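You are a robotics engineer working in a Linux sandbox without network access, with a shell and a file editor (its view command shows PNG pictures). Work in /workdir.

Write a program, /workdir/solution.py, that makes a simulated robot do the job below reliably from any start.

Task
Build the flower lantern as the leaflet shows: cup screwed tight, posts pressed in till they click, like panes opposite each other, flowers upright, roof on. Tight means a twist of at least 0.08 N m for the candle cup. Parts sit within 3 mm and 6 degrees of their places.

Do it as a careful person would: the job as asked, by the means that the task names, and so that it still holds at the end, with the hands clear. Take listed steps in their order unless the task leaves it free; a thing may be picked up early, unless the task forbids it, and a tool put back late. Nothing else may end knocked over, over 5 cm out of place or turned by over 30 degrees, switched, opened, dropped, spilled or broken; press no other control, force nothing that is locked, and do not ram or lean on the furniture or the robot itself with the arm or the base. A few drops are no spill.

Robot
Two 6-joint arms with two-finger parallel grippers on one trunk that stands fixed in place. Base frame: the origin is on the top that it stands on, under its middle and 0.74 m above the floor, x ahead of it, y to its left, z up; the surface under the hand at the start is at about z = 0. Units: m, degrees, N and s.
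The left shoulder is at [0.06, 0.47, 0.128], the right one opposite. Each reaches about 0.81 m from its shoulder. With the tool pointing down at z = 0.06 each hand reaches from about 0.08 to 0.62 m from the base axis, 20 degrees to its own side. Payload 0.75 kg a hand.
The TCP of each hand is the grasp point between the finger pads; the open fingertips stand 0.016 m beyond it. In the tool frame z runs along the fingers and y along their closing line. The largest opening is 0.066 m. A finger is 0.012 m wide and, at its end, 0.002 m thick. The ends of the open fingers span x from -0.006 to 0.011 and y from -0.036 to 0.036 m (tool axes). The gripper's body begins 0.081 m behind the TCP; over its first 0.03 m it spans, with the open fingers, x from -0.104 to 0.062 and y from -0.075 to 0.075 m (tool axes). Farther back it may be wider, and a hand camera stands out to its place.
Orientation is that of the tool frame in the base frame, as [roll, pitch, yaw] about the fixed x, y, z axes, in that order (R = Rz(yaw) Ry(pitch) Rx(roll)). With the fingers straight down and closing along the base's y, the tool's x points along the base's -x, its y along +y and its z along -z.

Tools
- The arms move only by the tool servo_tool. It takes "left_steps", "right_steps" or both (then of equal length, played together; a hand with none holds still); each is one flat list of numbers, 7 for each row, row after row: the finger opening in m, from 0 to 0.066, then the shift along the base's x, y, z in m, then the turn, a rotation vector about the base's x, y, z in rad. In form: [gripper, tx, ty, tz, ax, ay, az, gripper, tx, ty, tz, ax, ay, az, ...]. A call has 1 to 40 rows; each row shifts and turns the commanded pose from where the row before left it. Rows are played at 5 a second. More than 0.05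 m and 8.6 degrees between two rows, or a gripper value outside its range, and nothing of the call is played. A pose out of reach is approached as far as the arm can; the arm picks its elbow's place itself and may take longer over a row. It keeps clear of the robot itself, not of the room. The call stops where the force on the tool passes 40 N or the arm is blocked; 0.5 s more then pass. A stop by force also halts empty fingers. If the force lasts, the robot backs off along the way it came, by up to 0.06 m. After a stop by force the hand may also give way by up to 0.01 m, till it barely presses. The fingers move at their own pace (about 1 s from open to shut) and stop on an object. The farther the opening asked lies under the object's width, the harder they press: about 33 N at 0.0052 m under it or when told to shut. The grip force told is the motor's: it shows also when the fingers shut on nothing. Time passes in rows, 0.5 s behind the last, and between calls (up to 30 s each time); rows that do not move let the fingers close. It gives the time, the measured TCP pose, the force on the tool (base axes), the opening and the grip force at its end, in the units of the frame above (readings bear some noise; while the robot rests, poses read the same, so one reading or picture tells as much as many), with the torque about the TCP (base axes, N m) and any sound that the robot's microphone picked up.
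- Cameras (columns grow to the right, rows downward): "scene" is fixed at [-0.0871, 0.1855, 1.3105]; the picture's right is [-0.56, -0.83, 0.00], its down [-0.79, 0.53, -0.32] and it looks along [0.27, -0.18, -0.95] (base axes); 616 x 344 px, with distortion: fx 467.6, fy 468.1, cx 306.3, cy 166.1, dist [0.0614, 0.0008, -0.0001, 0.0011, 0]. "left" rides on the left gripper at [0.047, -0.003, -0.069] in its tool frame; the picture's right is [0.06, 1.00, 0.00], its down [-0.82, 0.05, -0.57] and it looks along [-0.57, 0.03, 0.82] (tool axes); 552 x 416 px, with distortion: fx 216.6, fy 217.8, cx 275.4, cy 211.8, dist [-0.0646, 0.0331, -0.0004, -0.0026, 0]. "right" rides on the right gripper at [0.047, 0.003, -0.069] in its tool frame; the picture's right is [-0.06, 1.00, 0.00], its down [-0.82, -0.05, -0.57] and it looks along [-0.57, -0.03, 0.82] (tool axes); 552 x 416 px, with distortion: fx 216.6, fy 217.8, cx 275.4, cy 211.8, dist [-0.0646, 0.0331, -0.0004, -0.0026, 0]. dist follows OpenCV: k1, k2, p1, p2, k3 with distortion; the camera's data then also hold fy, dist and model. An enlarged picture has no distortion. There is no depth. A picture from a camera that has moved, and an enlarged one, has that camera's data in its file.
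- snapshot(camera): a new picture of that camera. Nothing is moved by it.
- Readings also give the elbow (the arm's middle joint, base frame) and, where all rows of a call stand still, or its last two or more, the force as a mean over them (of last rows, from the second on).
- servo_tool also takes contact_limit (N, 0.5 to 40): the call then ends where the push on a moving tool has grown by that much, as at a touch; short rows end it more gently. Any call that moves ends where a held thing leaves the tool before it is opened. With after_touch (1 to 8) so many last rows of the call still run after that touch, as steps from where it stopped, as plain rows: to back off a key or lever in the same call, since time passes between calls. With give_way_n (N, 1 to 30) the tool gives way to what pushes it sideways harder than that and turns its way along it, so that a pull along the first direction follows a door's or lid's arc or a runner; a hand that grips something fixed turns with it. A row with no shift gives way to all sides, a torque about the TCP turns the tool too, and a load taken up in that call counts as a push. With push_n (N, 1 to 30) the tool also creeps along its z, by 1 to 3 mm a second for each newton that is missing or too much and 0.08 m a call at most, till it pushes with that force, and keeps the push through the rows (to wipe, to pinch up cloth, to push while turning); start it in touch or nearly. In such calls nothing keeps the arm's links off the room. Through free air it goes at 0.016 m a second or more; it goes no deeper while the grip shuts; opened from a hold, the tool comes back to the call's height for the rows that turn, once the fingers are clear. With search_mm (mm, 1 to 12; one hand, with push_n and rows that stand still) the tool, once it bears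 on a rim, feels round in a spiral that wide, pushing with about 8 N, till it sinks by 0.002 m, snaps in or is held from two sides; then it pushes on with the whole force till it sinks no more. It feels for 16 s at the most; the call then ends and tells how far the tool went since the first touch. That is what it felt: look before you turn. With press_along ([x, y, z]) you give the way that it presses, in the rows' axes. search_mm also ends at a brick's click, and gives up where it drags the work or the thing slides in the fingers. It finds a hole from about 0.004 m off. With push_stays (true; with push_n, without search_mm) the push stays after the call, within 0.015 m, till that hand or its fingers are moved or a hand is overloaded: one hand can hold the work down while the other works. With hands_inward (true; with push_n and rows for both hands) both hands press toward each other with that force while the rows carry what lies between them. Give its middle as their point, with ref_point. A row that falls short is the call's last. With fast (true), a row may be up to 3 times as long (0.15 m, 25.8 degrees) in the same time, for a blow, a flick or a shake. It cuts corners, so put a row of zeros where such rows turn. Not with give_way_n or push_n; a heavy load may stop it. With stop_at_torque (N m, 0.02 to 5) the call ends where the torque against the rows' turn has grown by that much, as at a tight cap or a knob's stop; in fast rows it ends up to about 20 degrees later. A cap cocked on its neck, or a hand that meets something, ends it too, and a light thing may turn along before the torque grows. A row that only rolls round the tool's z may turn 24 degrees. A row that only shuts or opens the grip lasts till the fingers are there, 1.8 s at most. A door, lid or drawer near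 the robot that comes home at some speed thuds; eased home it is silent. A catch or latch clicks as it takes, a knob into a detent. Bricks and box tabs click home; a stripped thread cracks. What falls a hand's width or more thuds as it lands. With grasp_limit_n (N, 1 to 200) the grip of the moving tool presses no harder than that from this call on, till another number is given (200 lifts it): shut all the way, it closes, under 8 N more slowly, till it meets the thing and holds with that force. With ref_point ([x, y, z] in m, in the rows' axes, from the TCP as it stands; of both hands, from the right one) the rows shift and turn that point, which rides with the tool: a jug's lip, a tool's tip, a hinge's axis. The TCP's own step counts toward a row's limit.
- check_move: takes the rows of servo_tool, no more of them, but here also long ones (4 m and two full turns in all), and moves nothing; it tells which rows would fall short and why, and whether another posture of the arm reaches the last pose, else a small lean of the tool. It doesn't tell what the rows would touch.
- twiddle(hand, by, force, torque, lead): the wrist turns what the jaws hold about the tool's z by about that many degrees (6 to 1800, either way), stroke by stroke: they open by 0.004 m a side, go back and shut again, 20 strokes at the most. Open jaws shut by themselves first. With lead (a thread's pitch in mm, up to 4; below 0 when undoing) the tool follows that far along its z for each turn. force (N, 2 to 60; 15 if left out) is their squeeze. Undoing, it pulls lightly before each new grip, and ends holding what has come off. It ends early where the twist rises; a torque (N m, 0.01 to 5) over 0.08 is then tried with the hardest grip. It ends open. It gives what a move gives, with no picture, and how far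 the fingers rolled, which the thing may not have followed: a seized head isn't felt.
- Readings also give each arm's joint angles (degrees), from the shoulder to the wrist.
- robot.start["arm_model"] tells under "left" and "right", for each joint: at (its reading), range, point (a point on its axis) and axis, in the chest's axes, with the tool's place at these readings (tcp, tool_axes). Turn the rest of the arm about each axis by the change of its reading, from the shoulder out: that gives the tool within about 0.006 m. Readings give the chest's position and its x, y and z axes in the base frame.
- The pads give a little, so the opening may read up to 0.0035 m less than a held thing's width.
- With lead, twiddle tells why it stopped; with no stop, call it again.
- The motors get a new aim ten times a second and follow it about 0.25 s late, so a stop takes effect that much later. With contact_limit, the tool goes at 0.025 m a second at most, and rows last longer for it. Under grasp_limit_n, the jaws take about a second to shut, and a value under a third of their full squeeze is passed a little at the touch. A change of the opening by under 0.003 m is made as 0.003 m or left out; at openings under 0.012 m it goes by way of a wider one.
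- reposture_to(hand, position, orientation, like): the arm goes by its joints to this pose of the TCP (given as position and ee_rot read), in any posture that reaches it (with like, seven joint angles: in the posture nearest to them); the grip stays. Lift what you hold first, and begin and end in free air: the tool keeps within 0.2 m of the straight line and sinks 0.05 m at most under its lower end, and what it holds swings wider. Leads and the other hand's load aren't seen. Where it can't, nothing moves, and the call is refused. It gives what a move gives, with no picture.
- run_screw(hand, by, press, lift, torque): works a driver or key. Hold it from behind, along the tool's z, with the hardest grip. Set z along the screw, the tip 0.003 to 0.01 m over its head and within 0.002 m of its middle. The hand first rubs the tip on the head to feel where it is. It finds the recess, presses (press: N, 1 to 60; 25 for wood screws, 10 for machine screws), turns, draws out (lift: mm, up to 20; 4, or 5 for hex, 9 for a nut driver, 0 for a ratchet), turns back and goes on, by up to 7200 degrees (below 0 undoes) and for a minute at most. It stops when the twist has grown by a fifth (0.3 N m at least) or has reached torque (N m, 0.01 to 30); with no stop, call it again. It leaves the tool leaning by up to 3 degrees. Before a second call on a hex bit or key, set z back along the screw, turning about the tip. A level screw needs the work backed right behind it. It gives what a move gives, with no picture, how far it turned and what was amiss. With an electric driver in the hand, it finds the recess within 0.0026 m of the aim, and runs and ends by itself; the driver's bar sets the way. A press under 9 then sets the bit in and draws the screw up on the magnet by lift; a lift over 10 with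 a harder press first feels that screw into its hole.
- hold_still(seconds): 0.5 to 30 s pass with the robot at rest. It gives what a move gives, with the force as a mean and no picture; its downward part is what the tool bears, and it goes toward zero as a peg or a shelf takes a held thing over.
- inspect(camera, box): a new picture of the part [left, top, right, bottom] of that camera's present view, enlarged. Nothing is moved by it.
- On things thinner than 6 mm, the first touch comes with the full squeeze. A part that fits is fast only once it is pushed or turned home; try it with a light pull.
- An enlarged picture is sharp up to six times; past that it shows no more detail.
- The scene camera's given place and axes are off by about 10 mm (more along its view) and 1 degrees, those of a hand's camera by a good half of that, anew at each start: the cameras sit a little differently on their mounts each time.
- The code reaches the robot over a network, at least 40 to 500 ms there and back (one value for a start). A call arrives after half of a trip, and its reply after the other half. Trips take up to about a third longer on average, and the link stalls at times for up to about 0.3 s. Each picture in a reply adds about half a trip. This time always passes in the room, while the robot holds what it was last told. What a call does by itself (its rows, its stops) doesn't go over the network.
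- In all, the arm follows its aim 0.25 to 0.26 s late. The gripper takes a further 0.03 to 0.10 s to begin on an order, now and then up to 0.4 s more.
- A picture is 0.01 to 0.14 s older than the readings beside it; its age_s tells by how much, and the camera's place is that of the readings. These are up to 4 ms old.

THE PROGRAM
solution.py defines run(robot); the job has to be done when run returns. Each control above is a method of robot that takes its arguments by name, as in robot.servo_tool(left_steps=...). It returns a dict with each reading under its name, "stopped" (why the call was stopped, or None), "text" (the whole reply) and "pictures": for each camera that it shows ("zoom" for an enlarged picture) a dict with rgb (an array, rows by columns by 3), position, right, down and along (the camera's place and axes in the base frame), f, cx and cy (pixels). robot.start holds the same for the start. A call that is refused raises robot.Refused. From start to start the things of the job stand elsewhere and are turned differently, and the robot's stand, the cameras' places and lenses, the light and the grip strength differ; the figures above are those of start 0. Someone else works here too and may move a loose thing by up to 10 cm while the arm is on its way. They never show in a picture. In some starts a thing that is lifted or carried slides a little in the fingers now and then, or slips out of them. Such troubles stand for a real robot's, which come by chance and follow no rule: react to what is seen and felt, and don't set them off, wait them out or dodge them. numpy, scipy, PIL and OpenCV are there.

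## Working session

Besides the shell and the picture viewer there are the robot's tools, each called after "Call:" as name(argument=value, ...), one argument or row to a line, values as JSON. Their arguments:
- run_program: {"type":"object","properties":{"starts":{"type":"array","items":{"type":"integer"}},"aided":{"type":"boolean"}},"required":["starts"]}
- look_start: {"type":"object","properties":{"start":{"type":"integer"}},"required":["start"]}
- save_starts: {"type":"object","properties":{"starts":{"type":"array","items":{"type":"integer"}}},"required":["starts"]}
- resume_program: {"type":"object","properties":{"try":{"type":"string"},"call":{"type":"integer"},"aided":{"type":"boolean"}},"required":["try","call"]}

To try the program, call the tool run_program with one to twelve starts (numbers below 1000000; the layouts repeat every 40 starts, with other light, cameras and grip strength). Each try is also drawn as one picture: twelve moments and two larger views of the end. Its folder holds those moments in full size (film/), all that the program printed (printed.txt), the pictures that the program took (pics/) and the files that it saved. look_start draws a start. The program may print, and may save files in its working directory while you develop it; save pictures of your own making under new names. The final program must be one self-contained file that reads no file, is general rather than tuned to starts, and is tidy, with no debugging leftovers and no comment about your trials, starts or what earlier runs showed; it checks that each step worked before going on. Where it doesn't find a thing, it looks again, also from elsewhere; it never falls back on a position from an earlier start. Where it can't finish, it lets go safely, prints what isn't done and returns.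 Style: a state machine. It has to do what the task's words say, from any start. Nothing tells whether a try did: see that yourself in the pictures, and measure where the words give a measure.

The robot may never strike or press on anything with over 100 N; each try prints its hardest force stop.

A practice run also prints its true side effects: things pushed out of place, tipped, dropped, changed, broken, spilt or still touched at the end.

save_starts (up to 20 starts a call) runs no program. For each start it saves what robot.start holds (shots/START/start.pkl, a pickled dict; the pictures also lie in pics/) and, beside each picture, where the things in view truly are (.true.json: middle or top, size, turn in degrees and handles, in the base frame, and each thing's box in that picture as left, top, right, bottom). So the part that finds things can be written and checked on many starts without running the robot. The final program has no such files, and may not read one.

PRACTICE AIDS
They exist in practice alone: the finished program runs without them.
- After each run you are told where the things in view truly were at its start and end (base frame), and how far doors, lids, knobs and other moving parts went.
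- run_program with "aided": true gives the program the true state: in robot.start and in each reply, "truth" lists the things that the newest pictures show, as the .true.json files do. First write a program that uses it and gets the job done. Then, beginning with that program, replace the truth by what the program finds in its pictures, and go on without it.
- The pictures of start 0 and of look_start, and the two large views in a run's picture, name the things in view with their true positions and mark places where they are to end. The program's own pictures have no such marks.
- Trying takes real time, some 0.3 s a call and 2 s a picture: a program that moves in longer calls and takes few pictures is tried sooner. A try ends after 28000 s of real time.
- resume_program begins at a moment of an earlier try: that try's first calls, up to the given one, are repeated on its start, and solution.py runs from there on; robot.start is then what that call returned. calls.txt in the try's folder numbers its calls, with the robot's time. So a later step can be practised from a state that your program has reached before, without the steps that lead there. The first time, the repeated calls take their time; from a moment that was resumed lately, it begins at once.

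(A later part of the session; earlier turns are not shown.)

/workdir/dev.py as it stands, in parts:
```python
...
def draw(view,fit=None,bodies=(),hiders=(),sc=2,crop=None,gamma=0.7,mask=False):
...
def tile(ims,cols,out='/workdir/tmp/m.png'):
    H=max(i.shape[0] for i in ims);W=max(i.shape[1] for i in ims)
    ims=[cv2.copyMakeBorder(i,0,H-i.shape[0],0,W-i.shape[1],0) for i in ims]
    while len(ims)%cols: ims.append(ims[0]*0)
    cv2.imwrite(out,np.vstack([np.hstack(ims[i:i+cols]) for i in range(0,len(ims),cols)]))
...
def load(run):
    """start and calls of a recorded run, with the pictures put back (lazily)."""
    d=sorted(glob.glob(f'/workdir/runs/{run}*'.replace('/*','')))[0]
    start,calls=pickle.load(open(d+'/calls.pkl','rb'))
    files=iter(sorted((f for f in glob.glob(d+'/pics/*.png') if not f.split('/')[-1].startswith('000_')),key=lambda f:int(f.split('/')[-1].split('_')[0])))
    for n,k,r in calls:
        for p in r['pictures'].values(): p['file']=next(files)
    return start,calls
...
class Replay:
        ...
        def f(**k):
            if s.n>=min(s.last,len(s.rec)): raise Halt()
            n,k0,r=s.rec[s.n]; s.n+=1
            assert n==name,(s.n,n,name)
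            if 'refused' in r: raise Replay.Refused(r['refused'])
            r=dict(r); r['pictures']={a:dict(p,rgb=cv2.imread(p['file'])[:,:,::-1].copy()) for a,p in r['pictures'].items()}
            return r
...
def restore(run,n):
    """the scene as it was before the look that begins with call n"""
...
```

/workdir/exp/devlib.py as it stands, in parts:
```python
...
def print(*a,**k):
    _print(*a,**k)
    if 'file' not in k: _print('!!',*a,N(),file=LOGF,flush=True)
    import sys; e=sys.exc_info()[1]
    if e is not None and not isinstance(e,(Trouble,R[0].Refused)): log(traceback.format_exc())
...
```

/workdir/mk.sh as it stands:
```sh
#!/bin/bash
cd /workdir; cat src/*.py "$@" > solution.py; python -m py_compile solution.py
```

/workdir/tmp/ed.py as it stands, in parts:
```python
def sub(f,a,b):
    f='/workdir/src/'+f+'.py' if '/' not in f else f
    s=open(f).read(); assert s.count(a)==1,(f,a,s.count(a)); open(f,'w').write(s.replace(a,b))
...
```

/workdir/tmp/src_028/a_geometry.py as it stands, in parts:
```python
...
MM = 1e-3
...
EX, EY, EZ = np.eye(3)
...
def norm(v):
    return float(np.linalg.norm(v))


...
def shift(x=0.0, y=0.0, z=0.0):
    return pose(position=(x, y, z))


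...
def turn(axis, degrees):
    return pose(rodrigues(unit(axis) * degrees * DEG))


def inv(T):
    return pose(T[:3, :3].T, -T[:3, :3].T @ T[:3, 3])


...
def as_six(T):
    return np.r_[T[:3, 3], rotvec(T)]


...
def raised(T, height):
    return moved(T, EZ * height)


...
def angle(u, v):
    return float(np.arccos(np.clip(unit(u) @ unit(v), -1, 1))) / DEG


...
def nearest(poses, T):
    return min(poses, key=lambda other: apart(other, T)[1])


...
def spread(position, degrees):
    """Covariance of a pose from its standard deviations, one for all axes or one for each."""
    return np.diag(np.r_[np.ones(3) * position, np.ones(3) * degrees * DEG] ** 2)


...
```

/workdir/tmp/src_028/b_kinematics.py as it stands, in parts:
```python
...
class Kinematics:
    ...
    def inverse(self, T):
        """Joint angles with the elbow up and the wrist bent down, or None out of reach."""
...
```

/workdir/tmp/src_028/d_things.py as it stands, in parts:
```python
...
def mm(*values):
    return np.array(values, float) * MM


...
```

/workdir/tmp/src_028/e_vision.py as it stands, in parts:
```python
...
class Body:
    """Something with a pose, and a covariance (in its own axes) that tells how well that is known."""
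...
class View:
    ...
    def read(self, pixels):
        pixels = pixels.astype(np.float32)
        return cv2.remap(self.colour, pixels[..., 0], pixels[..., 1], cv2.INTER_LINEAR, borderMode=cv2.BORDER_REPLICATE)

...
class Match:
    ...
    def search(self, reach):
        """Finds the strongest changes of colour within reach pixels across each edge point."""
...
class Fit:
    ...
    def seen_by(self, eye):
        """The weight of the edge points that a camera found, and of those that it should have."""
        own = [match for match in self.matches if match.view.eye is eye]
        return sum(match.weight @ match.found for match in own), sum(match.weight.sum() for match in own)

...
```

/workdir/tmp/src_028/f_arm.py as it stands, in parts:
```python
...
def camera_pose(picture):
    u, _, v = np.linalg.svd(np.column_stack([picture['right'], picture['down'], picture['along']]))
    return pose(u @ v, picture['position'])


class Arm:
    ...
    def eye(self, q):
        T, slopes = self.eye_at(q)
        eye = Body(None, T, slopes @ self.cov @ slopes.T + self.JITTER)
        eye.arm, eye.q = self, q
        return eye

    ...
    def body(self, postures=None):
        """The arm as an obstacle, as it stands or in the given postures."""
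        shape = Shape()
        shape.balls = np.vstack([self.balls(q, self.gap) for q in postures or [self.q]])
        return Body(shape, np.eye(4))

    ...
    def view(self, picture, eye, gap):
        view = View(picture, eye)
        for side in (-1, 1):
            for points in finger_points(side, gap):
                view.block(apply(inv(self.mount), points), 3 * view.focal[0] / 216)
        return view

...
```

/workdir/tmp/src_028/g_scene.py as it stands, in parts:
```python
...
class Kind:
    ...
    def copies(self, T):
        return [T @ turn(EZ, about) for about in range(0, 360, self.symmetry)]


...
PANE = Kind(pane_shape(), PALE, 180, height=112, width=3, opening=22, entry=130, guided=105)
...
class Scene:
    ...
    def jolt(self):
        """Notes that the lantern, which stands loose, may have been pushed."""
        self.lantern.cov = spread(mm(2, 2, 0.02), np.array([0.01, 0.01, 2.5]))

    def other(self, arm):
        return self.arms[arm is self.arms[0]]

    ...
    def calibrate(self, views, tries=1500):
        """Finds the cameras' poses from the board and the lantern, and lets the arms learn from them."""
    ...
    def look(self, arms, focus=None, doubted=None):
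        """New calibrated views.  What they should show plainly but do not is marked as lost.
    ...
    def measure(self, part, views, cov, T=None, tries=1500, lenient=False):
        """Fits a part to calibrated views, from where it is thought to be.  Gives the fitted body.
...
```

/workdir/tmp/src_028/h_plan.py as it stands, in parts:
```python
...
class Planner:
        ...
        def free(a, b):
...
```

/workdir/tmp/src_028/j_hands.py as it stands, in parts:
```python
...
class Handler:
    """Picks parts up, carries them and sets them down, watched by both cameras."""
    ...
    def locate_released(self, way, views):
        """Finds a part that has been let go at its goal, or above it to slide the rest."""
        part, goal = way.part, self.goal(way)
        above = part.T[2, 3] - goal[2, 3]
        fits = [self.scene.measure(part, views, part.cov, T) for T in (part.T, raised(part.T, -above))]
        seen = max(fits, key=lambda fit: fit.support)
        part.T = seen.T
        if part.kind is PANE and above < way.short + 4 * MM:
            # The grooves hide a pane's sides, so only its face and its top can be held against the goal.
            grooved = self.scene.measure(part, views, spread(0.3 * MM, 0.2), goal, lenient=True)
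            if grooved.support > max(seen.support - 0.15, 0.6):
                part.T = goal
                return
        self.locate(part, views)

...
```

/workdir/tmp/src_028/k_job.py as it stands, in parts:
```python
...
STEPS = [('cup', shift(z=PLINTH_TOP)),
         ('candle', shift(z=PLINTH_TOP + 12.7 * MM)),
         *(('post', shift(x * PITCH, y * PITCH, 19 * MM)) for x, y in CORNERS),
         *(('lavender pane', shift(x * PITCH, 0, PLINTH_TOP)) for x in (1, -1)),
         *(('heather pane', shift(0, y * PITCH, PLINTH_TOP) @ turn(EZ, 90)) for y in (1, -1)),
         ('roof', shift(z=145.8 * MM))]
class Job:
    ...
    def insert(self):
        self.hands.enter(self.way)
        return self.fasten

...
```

View /workdir/tmp/m.png

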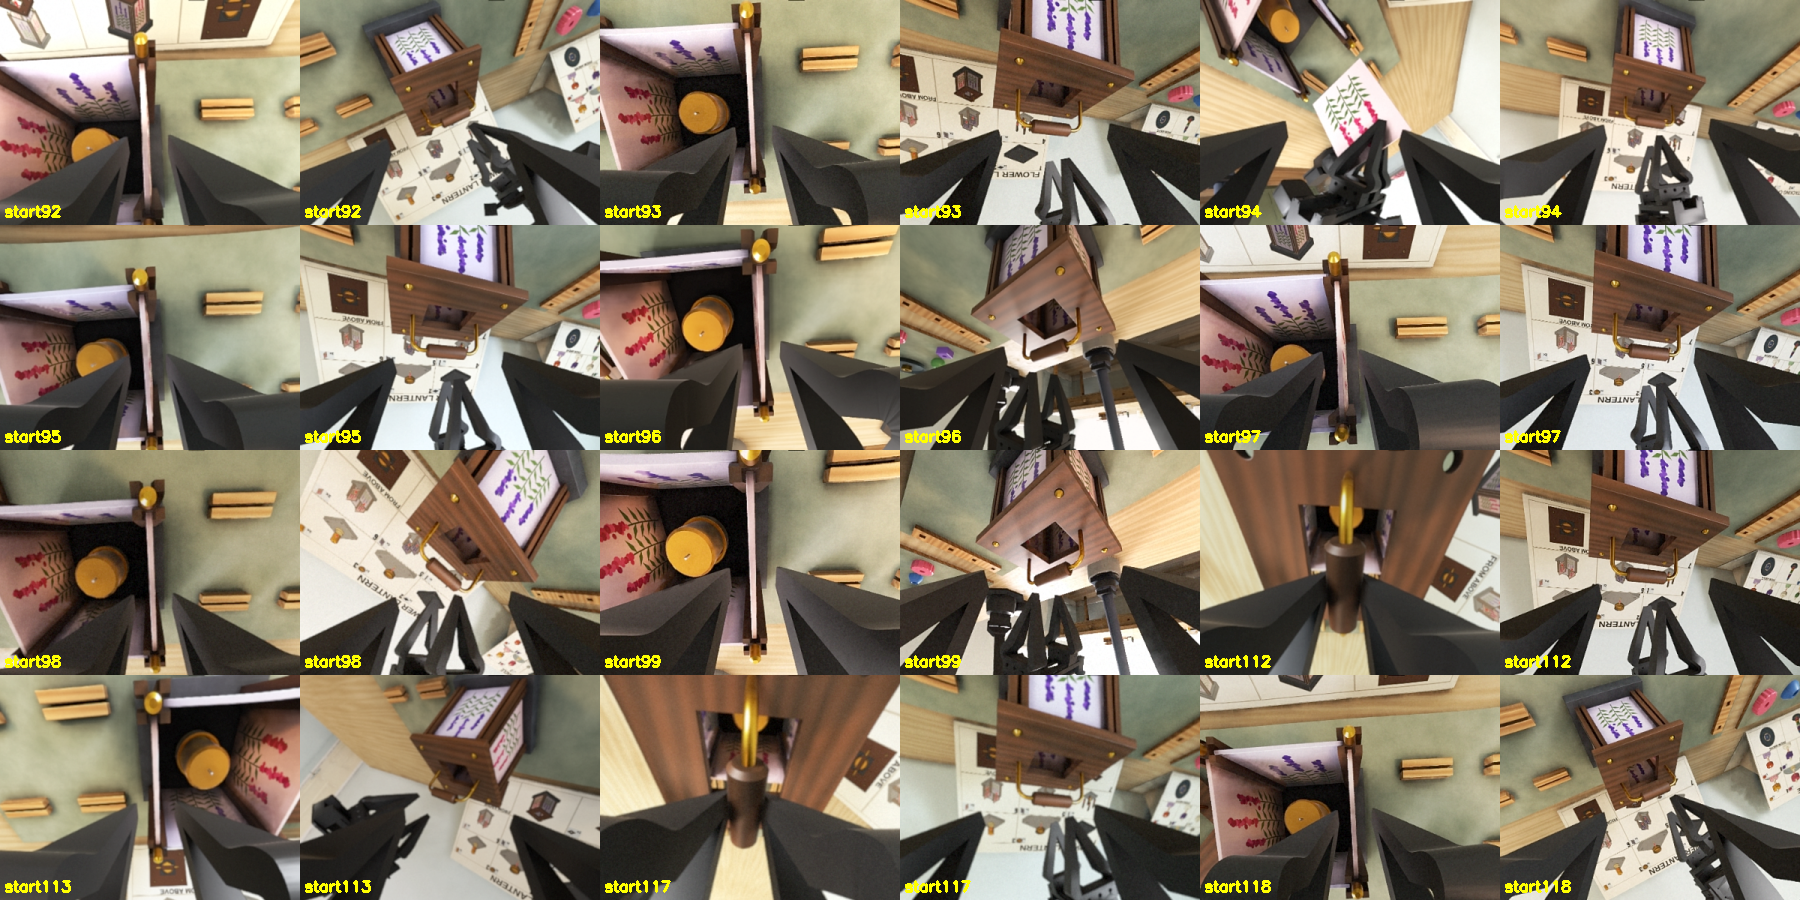

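View /workdir/tmp/m2.png

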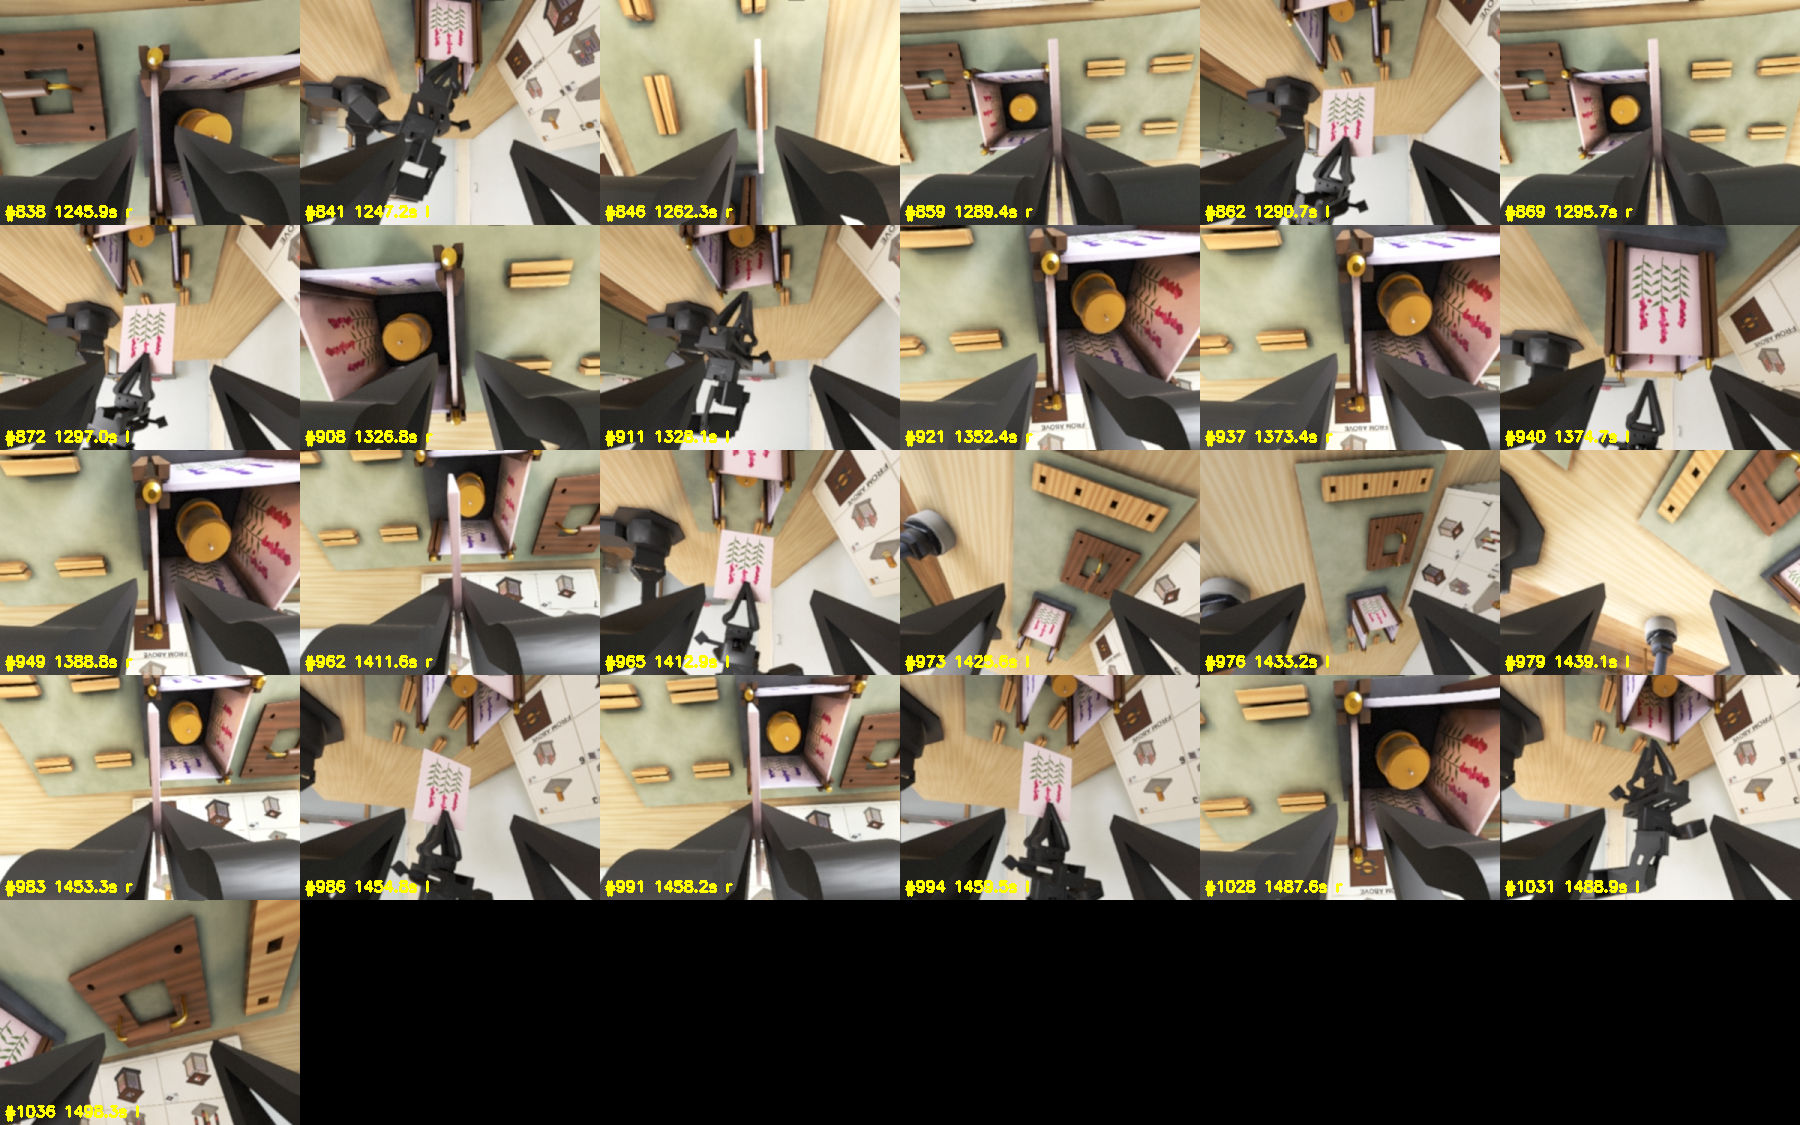

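```bash
cd /workdir; ./mk.sh exp/devlib.py; tail -4 solution.py
```

```text
    R[0]=robot=Rec(robot)
    try: Job(robot).run()
    except Exception: log(traceback.format_exc()); raise
    finally: robot.save()
```

Call:
run_program(
  starts=[113,103,89],
  aided=false,
)

```text
start 113: the program ran to its end; ended at 1419 s after 922 calls; force stops 0; side effects: none; picture: runs/030_start113/film.png
truly, at the start (base frame, m): lantern plinth middle [0.361, -0.116, 0.025], turned -90.0 degrees; beeswax candle middle [0.344, 0.278, 0.032], turned 167.0 degrees; lavender pane middle [0.421, -0.271, 0.067], turned -90.0 degrees; heather pane middle [0.421, -0.396, 0.067], turned -90.0 degrees; heather pane middle [0.301, -0.271, 0.067], turned -90.0 degrees; lavender pane middle [0.301, -0.396, 0.067], turned -90.0 degrees; lantern roof middle [0.416, 0.064, 0.04], turned -90.0 degrees; candle cup middle [0.237, 0.249, 0.013], turned -177.0 degrees; grooved post middle [0.276, 0.189, 0.081], turned -90.0 degrees; grooved post middle [0.336, 0.189, 0.081], turned -90.0 degrees; grooved post middle [0.396, 0.189, 0.081], turned -90.0 degrees; grooved post middle [0.456, 0.189, 0.081], turned -90.0 degrees; flower lantern work board middle [0.361, -0.116, 0.014], turned -90.0 degrees; flower lantern leaflet middle [0.628, -0.042, 0.133], turned -91.0 degrees; purple square bead middle [0.303, 0.4, 0.024], turned -42.0 degrees; pink fluted bead middle [0.433, 0.4, 0.023], turned -90.0 degrees
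truly, at the end (base frame, m): lantern plinth middle [0.364, -0.114, 0.025], turned -90.0 degrees; lavender pane middle [0.412, -0.113, 0.087], turned -90.0 degrees; heather pane middle [0.364, -0.065, 0.087], turned 0.0 degrees; heather pane middle [0.364, -0.161, 0.087], turned 0.0 degrees; lavender pane middle [0.316, -0.113, 0.087], turned -90.0 degrees; lantern roof middle [0.364, -0.113, 0.175], turned -90.0 degrees; grooved post middle [0.412, -0.162, 0.089], turned -179.0 degrees; grooved post middle [0.412, -0.066, 0.089], turned -90.0 degrees; grooved post middle [0.316, -0.065, 0.089], turned -91.0 degrees; grooved post middle [0.316, -0.161, 0.089], turned -90.0 degrees; purple square bead middle [0.303, 0.4, 0.024], turned -42.0 degrees; green ball bead middle [0.293, 0.5, 0.029], turned -90.0 degrees; pink fluted bead middle [0.433, 0.4, 0.023], turned -90.0 degrees; blue cone bead middle [0.433, 0.5, 0.025], turned -90.0 degrees; candle dish middle [0.363, 0.63, 0.026], turned -90.0 degrees; stacking candle work board middle [0.363, 0.63, 0.017], turned -90.0 degrees
Setback in "fetch": the plinth is not where it was
The cup is in place.
The candle is in place.
The post is in place.
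The post is in place.
The post is in place.
The post is in place.
The lavender pane is in place.
The lavender pane is in place.
The heather pane is in place.
The heather pane is in place.
The roof is in place.
The lantern is built.

start 103: the program ran to its end; ended at 1426 s after 876 calls; force stops 0; side effects: none; picture: runs/030_start103/film.png
truly, at the start (base frame, m): lantern plinth middle [0.312, -0.048, 0.025], turned -88.0 degrees; beeswax candle middle [0.048, 0.225, 0.032], turned -59.0 degrees; lavender pane middle [0.377, -0.201, 0.067], turned -88.0 degrees; heather pane middle [0.381, -0.326, 0.067], turned -88.0 degrees; heather pane middle [0.257, -0.205, 0.067], turned -88.0 degrees; lavender pane middle [0.261, -0.33, 0.067], turned -88.0 degrees; lantern roof middle [0.361, 0.134, 0.04], turned -88.0 degrees; candle cup middle [0.177, 0.188, 0.024], turned -152.0 degrees; grooved post middle [0.217, 0.254, 0.081], turned -88.0 degrees; grooved post middle [0.277, 0.256, 0.081], turned -88.0 degrees; grooved post middle [0.337, 0.258, 0.081], turned -88.0 degrees; grooved post middle [0.397, 0.26, 0.081], turned -88.0 degrees; flower lantern work board middle [0.312, -0.048, 0.014], turned -88.0 degrees; flower lantern leaflet middle [0.58, 0.028, 0.133], turned -89.0 degrees; pink fluted bead middle [0.383, 0.45, 0.023], turned -90.0 degrees; purple square bead middle [0.253, 0.45, 0.024], turned -42.0 degrees
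truly, at the end (base frame, m): lantern plinth middle [0.314, -0.045, 0.025], turned -88.0 degrees; beeswax candle middle [0.314, -0.045, 0.075], turned -69.0 degrees; lavender pane middle [0.362, -0.044, 0.087], turned -88.0 degrees; heather pane middle [0.313, 0.003, 0.087], turned 2.0 degrees; heather pane middle [0.315, -0.093, 0.087], turned 2.0 degrees; lavender pane middle [0.266, -0.046, 0.087], turned -88.0 degrees; lantern roof middle [0.314, -0.044, 0.175], turned -88.0 degrees; candle cup middle [0.314, -0.045, 0.044], turned 180.0 degrees; grooved post middle [0.267, -0.094, 0.089], turned -89.0 degrees; grooved post middle [0.363, -0.091, 0.089], turned -88.0 degrees; grooved post middle [0.361, 0.005, 0.089], turned -89.0 degrees; grooved post middle [0.265, 0.002, 0.089], turned -89.0 degrees; purple square bead middle [0.253, 0.45, 0.024], turned -42.0 degrees; pink fluted bead middle [0.383, 0.45, 0.023], turned -90.0 degrees; green ball bead middle [0.243, 0.55, 0.029], turned -90.0 degrees; blue cone bead middle [0.383, 0.55, 0.025], turned -90.0 degrees
The cup is in place.
The candle is in place.
The post is in place.
The post is in place.
The post is in place.
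The post is in place.
The lavender pane is in place.
The lavender pane is in place.
The heather pane is in place.
The heather pane is in place.
The roof is in place.
The lantern is built.

start 89: the program ran to its end; ended at 1512 s after 1003 calls; force stops 0; side effects: none; picture: runs/030_start89/film.png
truly, at the start (base frame, m): lantern plinth middle [0.316, -0.117, 0.025], turned -90.0 degrees; beeswax candle middle [0.113, 0.03, 0.019], turned -89.0 degrees; lavender pane middle [0.377, -0.272, 0.067], turned -90.0 degrees; heather pane middle [0.378, -0.397, 0.067], turned -90.0 degrees; heather pane middle [0.257, -0.272, 0.067], turned -90.0 degrees; lavender pane middle [0.258, -0.397, 0.067], turned -90.0 degrees; lantern roof middle [0.365, 0.071, 0.04], turned 47.0 degrees; candle cup middle [0.138, 0.193, 0.013], turned 105.0 degrees; grooved post middle [0.23, 0.187, 0.081], turned -90.0 degrees; grooved post middle [0.29, 0.188, 0.081], turned -90.0 degrees; grooved post middle [0.35, 0.188, 0.081], turned -90.0 degrees; grooved post middle [0.41, 0.188, 0.081], turned -90.0 degrees; flower lantern work board middle [0.316, -0.117, 0.014], turned -90.0 degrees; flower lantern leaflet middle [0.582, -0.1, 0.133], turned -90.0 degrees; purple square bead middle [0.253, 0.35, 0.024], turned -42.0 degrees; pink fluted bead middle [0.383, 0.35, 0.023], turned -90.0 degrees
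truly, at the end (base frame, m): lantern plinth middle [0.318, -0.114, 0.025], turned -90.0 degrees; lavender pane middle [0.367, -0.113, 0.087], turned -90.0 degrees; heather pane middle [0.318, -0.066, 0.087], turned 0.0 degrees; heather pane middle [0.319, -0.162, 0.087], turned 0.0 degrees; lavender pane middle [0.27, -0.114, 0.087], turned -90.0 degrees; lantern roof middle [0.319, -0.114, 0.175], turned 90.0 degrees; grooved post middle [0.367, -0.162, 0.089], turned -89.0 degrees; grooved post middle [0.271, -0.162, 0.089], turned -90.0 degrees; grooved post middle [0.366, -0.066, 0.089], turned -90.0 degrees; grooved post middle [0.27, -0.066, 0.089], turned -90.0 degrees; purple square bead middle [0.253, 0.35, 0.024], turned -42.0 degrees; green ball bead middle [0.243, 0.45, 0.029], turned -90.0 degrees; pink fluted bead middle [0.383, 0.35, 0.023], turned -90.0 degrees; blue cone bead middle [0.383, 0.45, 0.025], turned -90.0 degrees; candle dish middle [0.313, 0.58, 0.026], turned -90.0 degrees; stacking candle work board middle [0.313, 0.58, 0.017], turned -90.0 degrees
The cup is in place.
The candle is in place.
The post is in place.
The post is in place.
The post is in place.
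The post is in place.
The lavender pane is in place.
The lavender pane is in place.
The heather pane is in place.
The heather pane is in place.
The roof is in place.
The lantern is built.
```

```bash
cd /workdir; cp tmp/final_028.py solution.py; grep -B9 "RESULT heather" runs/030_start113/log.txt | tail -10 | cut -c1-150; sed -n '/def shoot/,/def measure/p' src/g_scene.py; ls runs/029_start113/pics | head -8; cat runs/029_start113/pics/$(ls runs/029_start113/pics | grep json | tail -1) | tr -d ' \n' | cut -c1-500
```

```text
   hover #819 True  (0)
   sink #834 True 0.3,-0.2,139.1|4 -0.2,-1.0,136.0|4 -0.7,-0.7,135.2|4 -0.0,-0.7,131.5|4 -1.2,-0.1,126.8|3 0.2,1.3,124.7|3 0.3,1.0,120.8|3 -0.4,-0.5,1
> lower #834 t 1285.0
   sink #848 False 1.0,0.0,99.3|5 0.8,-0.2,90.8|4 0.8,-0.4,82.3|4 0.1,-0.1,75.8|3 -0.6,0.0,66.5|3 0.1,-0.3,58.0|3 0.5,-0.3,51.0|3 -0.8,-0.3,42.7|3 -0.
> check #848 t 1296.1
   calib #857 r 0.4/0.0 403/505 l 0.4/0.1 502/677 pl 0.72 [1.9, 2.1, -0.2]
   measure heather pane #857 [-0.4, 0.0, -0.5, 0.1, 0.3, -0.0] sup 0.96 n 300
   measure heather pane #857 [-0.4, 0.0, 0.4, 0.0, 0.3, -0.0] sup 0.96 n 299
   measure heather pane #857 [0.1, 0.0, 0.8, -0.1, 0.1, -0.0] sup 0.96 n 295
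RESULT heather pane #857 [0.0, 0.0, 0.0, 0.0, 0.0, 0.0]
    def shoot(self, arms, focus=None):
        """New pictures from these arms, with enlarged ones of the points in focus."""
        views = []
        for arm in arms:
            picture = arm.picture()
            eye = arm.eye(arm.q)
            own = [arm.view(picture, eye, arm.gap)]
            box = None if focus is None else self.zoom_box(own[0], focus)
            if box is not None:
                own.append(arm.view(arm.picture(box), eye, arm.gap))
            for view in own:
                view.hiders = [self.other(arm).body()]
            views += own
        return views

    def marks(self):
        stored = [part for part in self.parts if part.stored]
        return [body for body in (self.board, self.lantern, *stored) if not body.lost]

    def try_calibration(self, view):
        """Fits a view's camera alone, and tells how much of the board it then finds."""
        fit = Fit([(view, mark) for mark in self.marks()], [view.eye], self.bodies(), tries=8000)
        found, count = fit.seen_by(view.eye)
        return found / (count + 40)

    def calibrate(self, views, tries=1500):
        """Finds the cameras' poses from the board and the lantern, and lets the arms learn from them."""
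        eyes, before = list(dict.fromkeys(view.eye for view in views)), self.lantern.T
        fit = Fit(list(itertools.product(views, self.marks())), [*eyes, self.lantern], self.bodies(), tries=tries)
        if fit.support[self.lantern] > 0.5 and fit.count[self.lantern] > 30:
            self.lantern.cov = fit.covariance(self.lantern) + self.CREEP
        else:
            self.lantern.T = before
        for eye, prior in zip(eyes, fit.prior):
            found, count = fit.seen_by(eye)
            if count > 60 and found > 0.55 * count:
                eye.arm.sightings.append((eye.q, *fit.evidence(eye)))
                eye.arm.learn()
                eye.cov = fit.covariance(eye) + spread(0.4 * MM, 0.05)
            else:
                eye.T = prior
        return fit

    def look(self, arms, focus=None, doubted=None):
        """New calibrated views.  What they should show plainly but do not is marked as lost.

        A thing that has twice been missed so, and was in its place after all, is merely hard to see.
        """
        views = self.shoot(arms, focus)
        if not self.board.lost:
            fit = self.calibrate(views)
            found, count = np.sum([fit.seen_by(eye) for eye in {view.eye for view in views}], axis=0)
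            self.board.lost = count > 200 and found < 0.4 * count
        if self.board.lost:
            return views
        exempt = [self.board, doubted, *(arm.held for arm in self.arms)]
        for body in self.bodies():
            if body not in exempt and body.alarms < 2 and self.is_missing(body, views):
                body.lost = True
                body.alarms += 1
        return views

    def missing(self):
        return [body for body in (self.board, self.lantern, *self.parts) if body.lost]

    def insist(self):
        """Nothing goes on while something may be anywhere."""
        for body in self.missing():
            raise Trouble(f'the {body.name} is not where it was')

    def is_missing(self, body, views):
        wide = list({view.eye: view for view in reversed(views)}.values())
        if sum(len(Match(view, body, self.bodies()).at) for view in wide) < 60:
            return False
        return self.measure(body, wide, body.cov + spread(1 * MM, 1), tries=400).support < 0.35

    def measure(self, part, views, cov, T=None, tries=1500, lenient=False):
000_left.json
000_left.png
000_right.json
000_right.png
000_scene.json
000_scene.png
010_left.json
010_left.png
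{"position":[0.339,0.0848,0.1944],"right":[0.9813,0.1883,-0.04],"down":[0.0479,-0.0378,0.9981],"along":[0.1864,-0.9813,-0.046],"f":757.2,"cx":275.9,"cy":433.8,"age_s":0.039}
```

```bash
cd /workdir; cat > tmp/r113.py <<'EOF'
import sys; sys.path.insert(0,'/workdir')
from dev import *
import types
def six(T): return (as_six(T)*[1e3,1e3,1e3,57.3,57.3,57.3]).round(1).tolist()
d='runs/029_start113'
fs=[f for f in sorted(glob.glob(d+'/pics/*.png'),key=lambda f:int(f.split('/')[-1].split('_')[0])) if not f.split('/')[-1].startswith('000_')]
F={int(c[0]):f for f,c in zip(fs,[c for c in (l.split() for l in open(d+'/calls.txt')) if c[3] in('snapshot','inspect')])}
S=pickle.load(open('runs/030_start113/states.pkl','rb')); first=max(k for k in S if k<857)+1
def P(n,base=None):
    p=dict(base or {}); p.pop('rgb',0); p.update(json.load(open(F[n][:-4]+'.json'))); p['rgb']=cv2.imread(F[n])[:,:,::-1].copy(); return p
def setup(shots):
    sc,_=restore('030_start113',first); start=sc.arms[0].robot.start; views=[]
    for h,n in shots:
        arm=sc.arms[h=='r']; p=P(n,start['pictures'][arm.hand]); arm.q=arm.kin.inverse(camera_pose(p)@inv(arm.told_mount)); arm.gap=0.022 if h=='r' else 0.066
    for h,n in shots:
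        arm=sc.arms[h=='r']; eye=arm.eye(arm.q)
        own=[arm.view(P(n,start['pictures'][arm.hand]),eye,arm.gap),arm.view(P(n+1),eye,arm.gap)]
        for v in own: v.hiders=[sc.other(arm).body()]
        views+=own
    return sc,views
if __name__=='__main__':
  for shots in ([('r',908),('l',911)],[('r',921)],[('r',937),('l',940)],[('r',949)]):
    sc,views=setup(shots); sc.jolt(); f=sc.calibrate(views)
    pane=[p for p in sc.parts if p.kind is PANE and p.seat is None][0]
    goal=nearest(PANE.copies(sc.lantern.T@STEPS[9][1]),pane.T)
    print(shots,'lantern',six(inv(sc.board.T)@sc.lantern.T),'sup %.2f'%f.support[sc.lantern],[f.seen_by(e) for e in f.free[:-1]])
    for dz in (0,2,5):
        pane.T=raised(goal,dz*MM); s=sc.measure(pane,views,spread(2*MM,2)); print('   free from',dz,six(inv(goal)@s.T),'%.2f %d'%(s.support,s.count))
    g=sc.measure(pane,views,spread(0.3*MM,0.2),goal,lenient=True); print('   grooved',six(inv(goal)@g.T),'%.2f %d'%(g.support,g.count))
    if shots[0][1] in(908,937):
        tile([draw(v,bodies=[Body(pane.shape,goal)],hiders=[sc.lantern],sc=1) for v in views],4,'/workdir/tmp/m%d.png'%shots[0][1])
  cv2.imwrite('tmp/m.png',np.vstack([cv2.imread('tmp/m908.png'),cv2.imread('tmp/m937.png')]))
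EOF
OMP_NUM_THREADS=1 python tmp/r113.py; sed -n '/def pane_shape/,/^def /p' src/d_things.py
```

```text
[('r', 908), ('l', 911)] lantern [1.2, 0.8, -0.2, -0.0, 0.0, -0.2] sup 0.63 [(np.float64(262.6), np.float64(547.4)), (np.float64(510.09999999999997), np.float64(656.8000000000001))]
   free from 0 [1.1, 0.0, 0.3, -0.2, -0.4, 0.1] 0.95 301
   free from 2 [1.0, 0.0, 0.3, -0.2, -0.3, 0.1] 0.95 301
   free from 5 [1.1, 0.0, 0.3, -0.2, -0.4, 0.1] 0.95 301
   grooved [0.1, -0.0, 0.7, -0.1, 0.1, 0.1] 0.94 295
[('r', 921)] lantern [1.1, 1.0, -0.2, -0.0, 0.0, -0.1] sup 0.69 [(np.float64(481.09999999999997), np.float64(631.9))]
   free from 0 [-0.3, 0.0, 0.1, -0.3, 0.4, -0.0] 0.94 150
   free from 2 [-0.3, 0.0, 2.2, -0.4, 0.4, -0.0] 0.95 154
   free from 5 [-0.3, 0.2, 5.1, -0.7, 0.3, -0.1] 0.93 164
   grooved [-0.0, 0.0, 0.0, -0.0, 0.4, -0.0] 0.94 153
[('r', 937), ('l', 940)] lantern [1.4, 1.0, -0.2, -0.0, 0.0, -0.2] sup 0.74 [(np.float64(502.3), np.float64(648.9)), (np.float64(626.0), np.float64(814.5999999999999))]
   free from 0 [-0.1, 0.0, 0.4, -0.1, 0.4, -0.0] 0.92 254
   free from 2 [-0.1, 0.0, 0.4, -0.1, 0.4, -0.0] 0.92 255
   free from 5 [-0.1, 0.0, 0.4, -0.1, 0.4, -0.0] 0.92 254
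   grooved [-0.0, 0.0, 0.1, -0.1, 0.3, -0.0] 0.92 254
[('r', 949)] lantern [1.2, 1.0, -0.2, -0.0, 0.0, -0.1] sup 0.68 [(np.float64(464.70000000000005), np.float64(610.0))]
   free from 0 [0.1, 0.4, 12.7, 1.4, 0.0, -0.1] 0.96 214
   free from 2 [0.2, 0.2, 13.1, 1.3, 0.0, -0.1] 0.96 214
   free from 5 [0.1, 4.2, 13.0, -5.2, 0.1, -0.1] 0.91 230
   grooved [0.1, -0.0, 0.9, 0.1, 0.0, -0.1] 1.00 204
def pane_shape():
    shape = Shape()
    shape.box(mm(0, 0, 56), mm(3.05, 87.1, 112), PAPER, crease=0.1)
    return shape


def roof_shape():
```

```bash
cd /workdir; cat > tmp/pm.py <<'EOF'
import glob,re,numpy as np
rows=[]
for f in sorted(glob.glob('runs/02[2-6]_start*/log.txt')+glob.glob('runs/030_start*/log.txt')):
    L=open(f).read().split('\n')
    for i,l in enumerate(L):
        if l.startswith('== fetch'): fe=l
        if l.startswith('> check') and 'pane' in fe:
            blk=[]
            for x in L[i+1:]:
                blk.append(x)
                if x.startswith(('RESULT','!!')): break
            sink=[x for x in L[i-3:i] if 'sink' in x]
            tr=re.findall(r'(-?[\d.]+),(-?[\d.]+),(-?[\d.]+)\|(-?\d+)',sink[-1]) if sink else []
            M=[(eval(re.search(r'\[.*\]',x).group()),float(re.search(r'sup ([\d.]+)',x).group(1))) for x in blk if 'measure' in x and 'pane' in x]
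            short=float(re.search(r'short (\d+)',fe).group(1))
            rows.append((f[5:-8],short,float(tr[-1][2]) if tr else np.nan,float(tr[-1][3]) if tr else np.nan,M,blk[-1][:40]))
print(len(rows),'checks; shorts',np.unique([r[1] for r in rows],return_counts=True))
h=np.array([r[2]-r[1] for r in rows]); print('height-short pct',np.nanpercentile(h,[0,5,50,95,99,100]).round(1))
g=np.array([(r[4][2][1],r[4][2][1]-max(r[4][0][1],r[4][1][1])) for r in rows if len(r[4])==3]); print('grooved',np.percentile(g,[0,1,5,50],axis=0).T.round(2))
for r in rows:
    if r[2]-r[1]>2.5 or len(r[4])!=3 or not r[5].startswith('RESULT'): print(r[0],r[1:4],[(m[0][:3],m[1]) for m in r[4]],r[5])
EOF
python tmp/pm.py | cut -c1-260
```

```text
154 checks; shorts (array([ 0.,  8., 16., 24.]), array([106,  39,   7,   2]))
height-short pct [-4.7 -2.7  0.1  1.1  2.1  4.7]
grooved [[ 0.78  0.84  0.9   0.95]
 [-0.02 -0.01 -0.01  0.  ]]
023_start24 (0.0, 4.7, 16.0) [([-1.6, 0.0, -4.3], 0.94), ([-1.6, 0.0, 0.4], 0.94), ([-0.0, -0.0, -0.0], 0.94)] RESULT heather pane #889 [-0.3, -1.6, 0.
```

```bash
cd /workdir; grep -n "PLINTH" src/d_things.py | head -5; cat > tmp/disc.py <<'EOF'
import sys; sys.path.insert(0,'/workdir'); sys.path.insert(0,'/workdir/tmp')
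from dev import *
import re
import r113
HS=(0,4,6,9,13,25)
def row(sc,pane,goal,views): return ' '.join('%.2f'%sc.measure(pane,views,spread(0.3*MM,0.2),raised(goal,h*MM),lenient=True).support for h in HS)
print('heights',HS)
for shots in ([('r',908),('l',911)],[('r',937),('l',940)]):
    sc,views=r113.setup(shots); sc.jolt(); sc.calibrate(views)
    pane=[p for p in sc.parts if p.kind is PANE and p.seat is None][0]
    print(shots,row(sc,pane,nearest(PANE.copies(sc.lantern.T@STEPS[9][1]),pane.T),views))
for run in ('023_start24','026_start41','026_start70','030_start103'):
    S=pickle.load(open(f'runs/{run}/states.pkl','rb'))
    for k,n in enumerate(int(m) for m in re.findall(r'RESULT \w+ pane #(\d+)',open(f'runs/{run}/log.txt').read())):
        sc,(arms,focus)=restore(run+'/*',max(j for j in S if j<n)+1)
        goal=sc.lantern.T@STEPS[6+k][1]
        pane=min((p for p in sc.parts if p.kind is PANE and p.seat is None),key=lambda p:norm(p.T[:3,3]-goal[:3,3]))
        views=sc.look([sc.arms[a] for a in arms],focus,doubted=pane)
        print(run,k,row(sc,pane,nearest(PANE.copies(sc.lantern.T@STEPS[6+k][1]),pane.T),views))
EOF
OMP_NUM_THREADS=1 python tmp/disc.py
```

```text
9:PLINTH_TOP = 30.4 * MM
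37:        shape.square_hole(np.array([x * PITCH, y * PITCH, PLINTH_TOP]), 10.2 * MM, crease=-1.5)
38:    shape.rod(EZ * PLINTH_TOP, mm(0, 0, 37.7), 3.05 * MM, BRASS, ends=(False, True))
heights (0, 4, 6, 9, 13, 25)
[('r', 908), ('l', 911)] 0.94 0.75 0.75 0.73 0.71 0.64
[('r', 937), ('l', 940)] 0.92 0.59 0.55 0.65 0.64 0.77
023_start24 0 0.96 0.96 0.71 0.70 0.65 0.66
023_start24 1 0.96 0.95 0.95 0.66 0.66 0.70
023_start24 2 0.96 0.96 0.78 0.63 0.66 0.63
023_start24 3 0.94 0.93 0.61 0.62 0.61 0.65
026_start41 0 0.98 0.74 0.79 0.77 0.69 0.61
026_start41 1 0.99 0.96 0.94 0.71 0.70 0.43
026_start41 2 0.94 0.73 0.69 0.70 0.67 0.42
026_start41 3 0.95 0.94 0.72 0.70 0.71 0.69
026_start70 0 0.96 0.79 0.75 0.78 0.71 0.70
026_start70 1 0.97 0.96 0.71 0.66 0.64 0.56
026_start70 2 0.97 0.81 0.78 0.77 0.75 0.66
026_start70 3 0.93 0.91 0.72 0.71 0.71 0.68
030_start103 0 0.97 0.97 0.71 0.84 0.84 0.64
030_start103 1 0.93 0.62 0.58 0.54 0.55 0.52
030_start103 2 0.98 0.98 0.72 0.63 0.62 0.74
030_start103 3 0.95 0.94 0.69 0.71 0.67 0.73
```

```bash
cd /workdir; sed -n 1,16p src/d_things.py; sed -n 32,37p src/d_things.py; cat > tmp/e32.py <<'EOF'
from ed import *
sub('j_hands','''        fits = [self.scene.measure(part, views, part.cov, T) for T in (part.T, raised(part.T, -above))]
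        seen = max(fits, key=lambda fit: fit.support)
        part.T = seen.T
        if part.kind is PANE and above < way.short + 4 * MM:
''','''        fits = [self.scene.measure(part, views, part.cov, T) for T in (part.T, raised(part.T, -above), goal)]
        seen = max(fits, key=lambda fit: fit.support)
        part.T = seen.T
        if part.kind is PANE and (above < way.short + 4 * MM or abs(seen.T[2, 3] - goal[2, 3]) < 2 * MM):
''')
EOF
cat > tmp/disc2.py <<'EOF'
import sys; sys.path.insert(0,'/workdir'); sys.path.insert(0,'/workdir/tmp')
from dev import *
import re,types,r113
def verdict(sc,pane,goal,views,off,low=0):
    g=raised(goal,-low*MM); pane.T=goal@shift(*mm(*off[:3]))@turn(EX,off[3]); pane.cov=spread(2*MM,2); pane.lost=False
    way=types.SimpleNamespace(part=pane,goal=g,seat=None,short=0)
    try: Handler(sc,None).locate_released(way,views)
    except Trouble: return 'L'
    return 'H' if norm(pane.T[:3,3]-g[:3,3])<=2.2*MM and angle(pane.T[:3,2],EZ)<=4 else '-'
def row(sc,pane,goal,views):
    return ''.join(verdict(sc,pane,goal,views,o) for o in [(0,0,0,0),(0,3,5,0),(0,-3,5,2),(0,4,13,-5),(0,-4,13,5)])+' | stuck '+''.join(verdict(sc,pane,goal,views,(0,0,0,0),low) for low in (5,8,15,30))
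for shots in ([('r',908),('l',911)],[('r',937),('l',940)]):
    sc,views=r113.setup(shots); sc.jolt(); sc.calibrate(views)
    pane=[p for p in sc.parts if p.kind is PANE and p.seat is None][0]
    print(shots[0],row(sc,pane,nearest(PANE.copies(sc.lantern.T@STEPS[9][1]),pane.T),views))
for run in ('023_start24','026_start41','030_start103'):
    S=pickle.load(open(f'runs/{run}/states.pkl','rb')); out=[]
    for k,n in enumerate(int(m) for m in re.findall(r'RESULT \w+ pane #(\d+)',open(f'runs/{run}/log.txt').read())):
        sc,(arms,focus)=restore(run+'/*',max(j for j in S if j<n)+1)
        goal=sc.lantern.T@STEPS[6+k][1]
        pane=min((p for p in sc.parts if p.kind is PANE and p.seat is None),key=lambda p:norm(p.T[:3,3]-goal[:3,3]))
        views=sc.look([sc.arms[a] for a in arms],focus,doubted=pane)
        out.append(row(sc,pane,nearest(PANE.copies(sc.lantern.T@STEPS[6+k][1]),pane.T),views))
    print(run,' ;  '.join(out))
EOF
echo OLD; OMP_NUM_THREADS=1 python tmp/disc2.py; (cd tmp; python e32.py); echo NEW; OMP_NUM_THREADS=1 python tmp/disc2.py
```

```text
# ---------------------------------------------------------------- the things of the job
# The board's frame lies on the table under the plinth's middle: x away from the robot, y to its left.
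# A part's frame lies in the middle of its foot, with z up.

BOARD_TOP = 10.8 * MM
BOARD_HALF = np.array([140, 340]) * MM
PLINTH_TOP = 30.4 * MM
PITCH = 48 * MM            # from the lantern's middle to a post, along x and along y
CORNERS = [(1, -1), (-1, -1), (1, 1), (-1, 1)]
RACK_PLACES = [np.array([x, 305]) * MM for x in (-85, -25, 35, 95)]
STAND_PLACES = [np.array(p) * MM for p in ((60, -155), (-60, -155), (60, -280), (-60, -280))]


def mm(*values):

def plinth_shape():
    shape = Shape()
    shape.box(mm(0, 0, 20.5), mm(130, 130, 19.5), SLATE)
    for x, y in CORNERS:
        shape.square_hole(np.array([x * PITCH, y * PITCH, PLINTH_TOP]), 10.2 * MM, crease=-1.5)
OLD
('r', 908) H---- | stuck ----
('r', 937) H---- | stuck ----
023_start24 H---- | stuck ---- ;  H---- | stuck ---- ;  H---- | stuck ---- ;  H---- | stuck ----
026_start41 H---- | stuck ---- ;  H---- | stuck ---- ;  H---- | stuck ---- ;  H---- | stuck ----
030_start103 H---- | stuck ---- ;  H-H-H | stuck ---- ;  H---- | stuck ---- ;  H---- | stuck ----
NEW
('r', 908) HHHHH | stuck ----
('r', 937) HHHHH | stuck ----
023_start24 HHHHH | stuck ---- ;  HHHHH | stuck ---- ;  HHHHH | stuck ---- ;  HHHHH | stuck ----
026_start41 HHHHH | stuck ---- ;  HHHHH | stuck ---- ;  HHHHH | stuck ---- ;  HHHHH | stuck ----
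030_start103 HHHHH | stuck ---- ;  HHHHH | stuck ---- ;  HHHHH | stuck ---- ;  HHHHH | stuck ----
```

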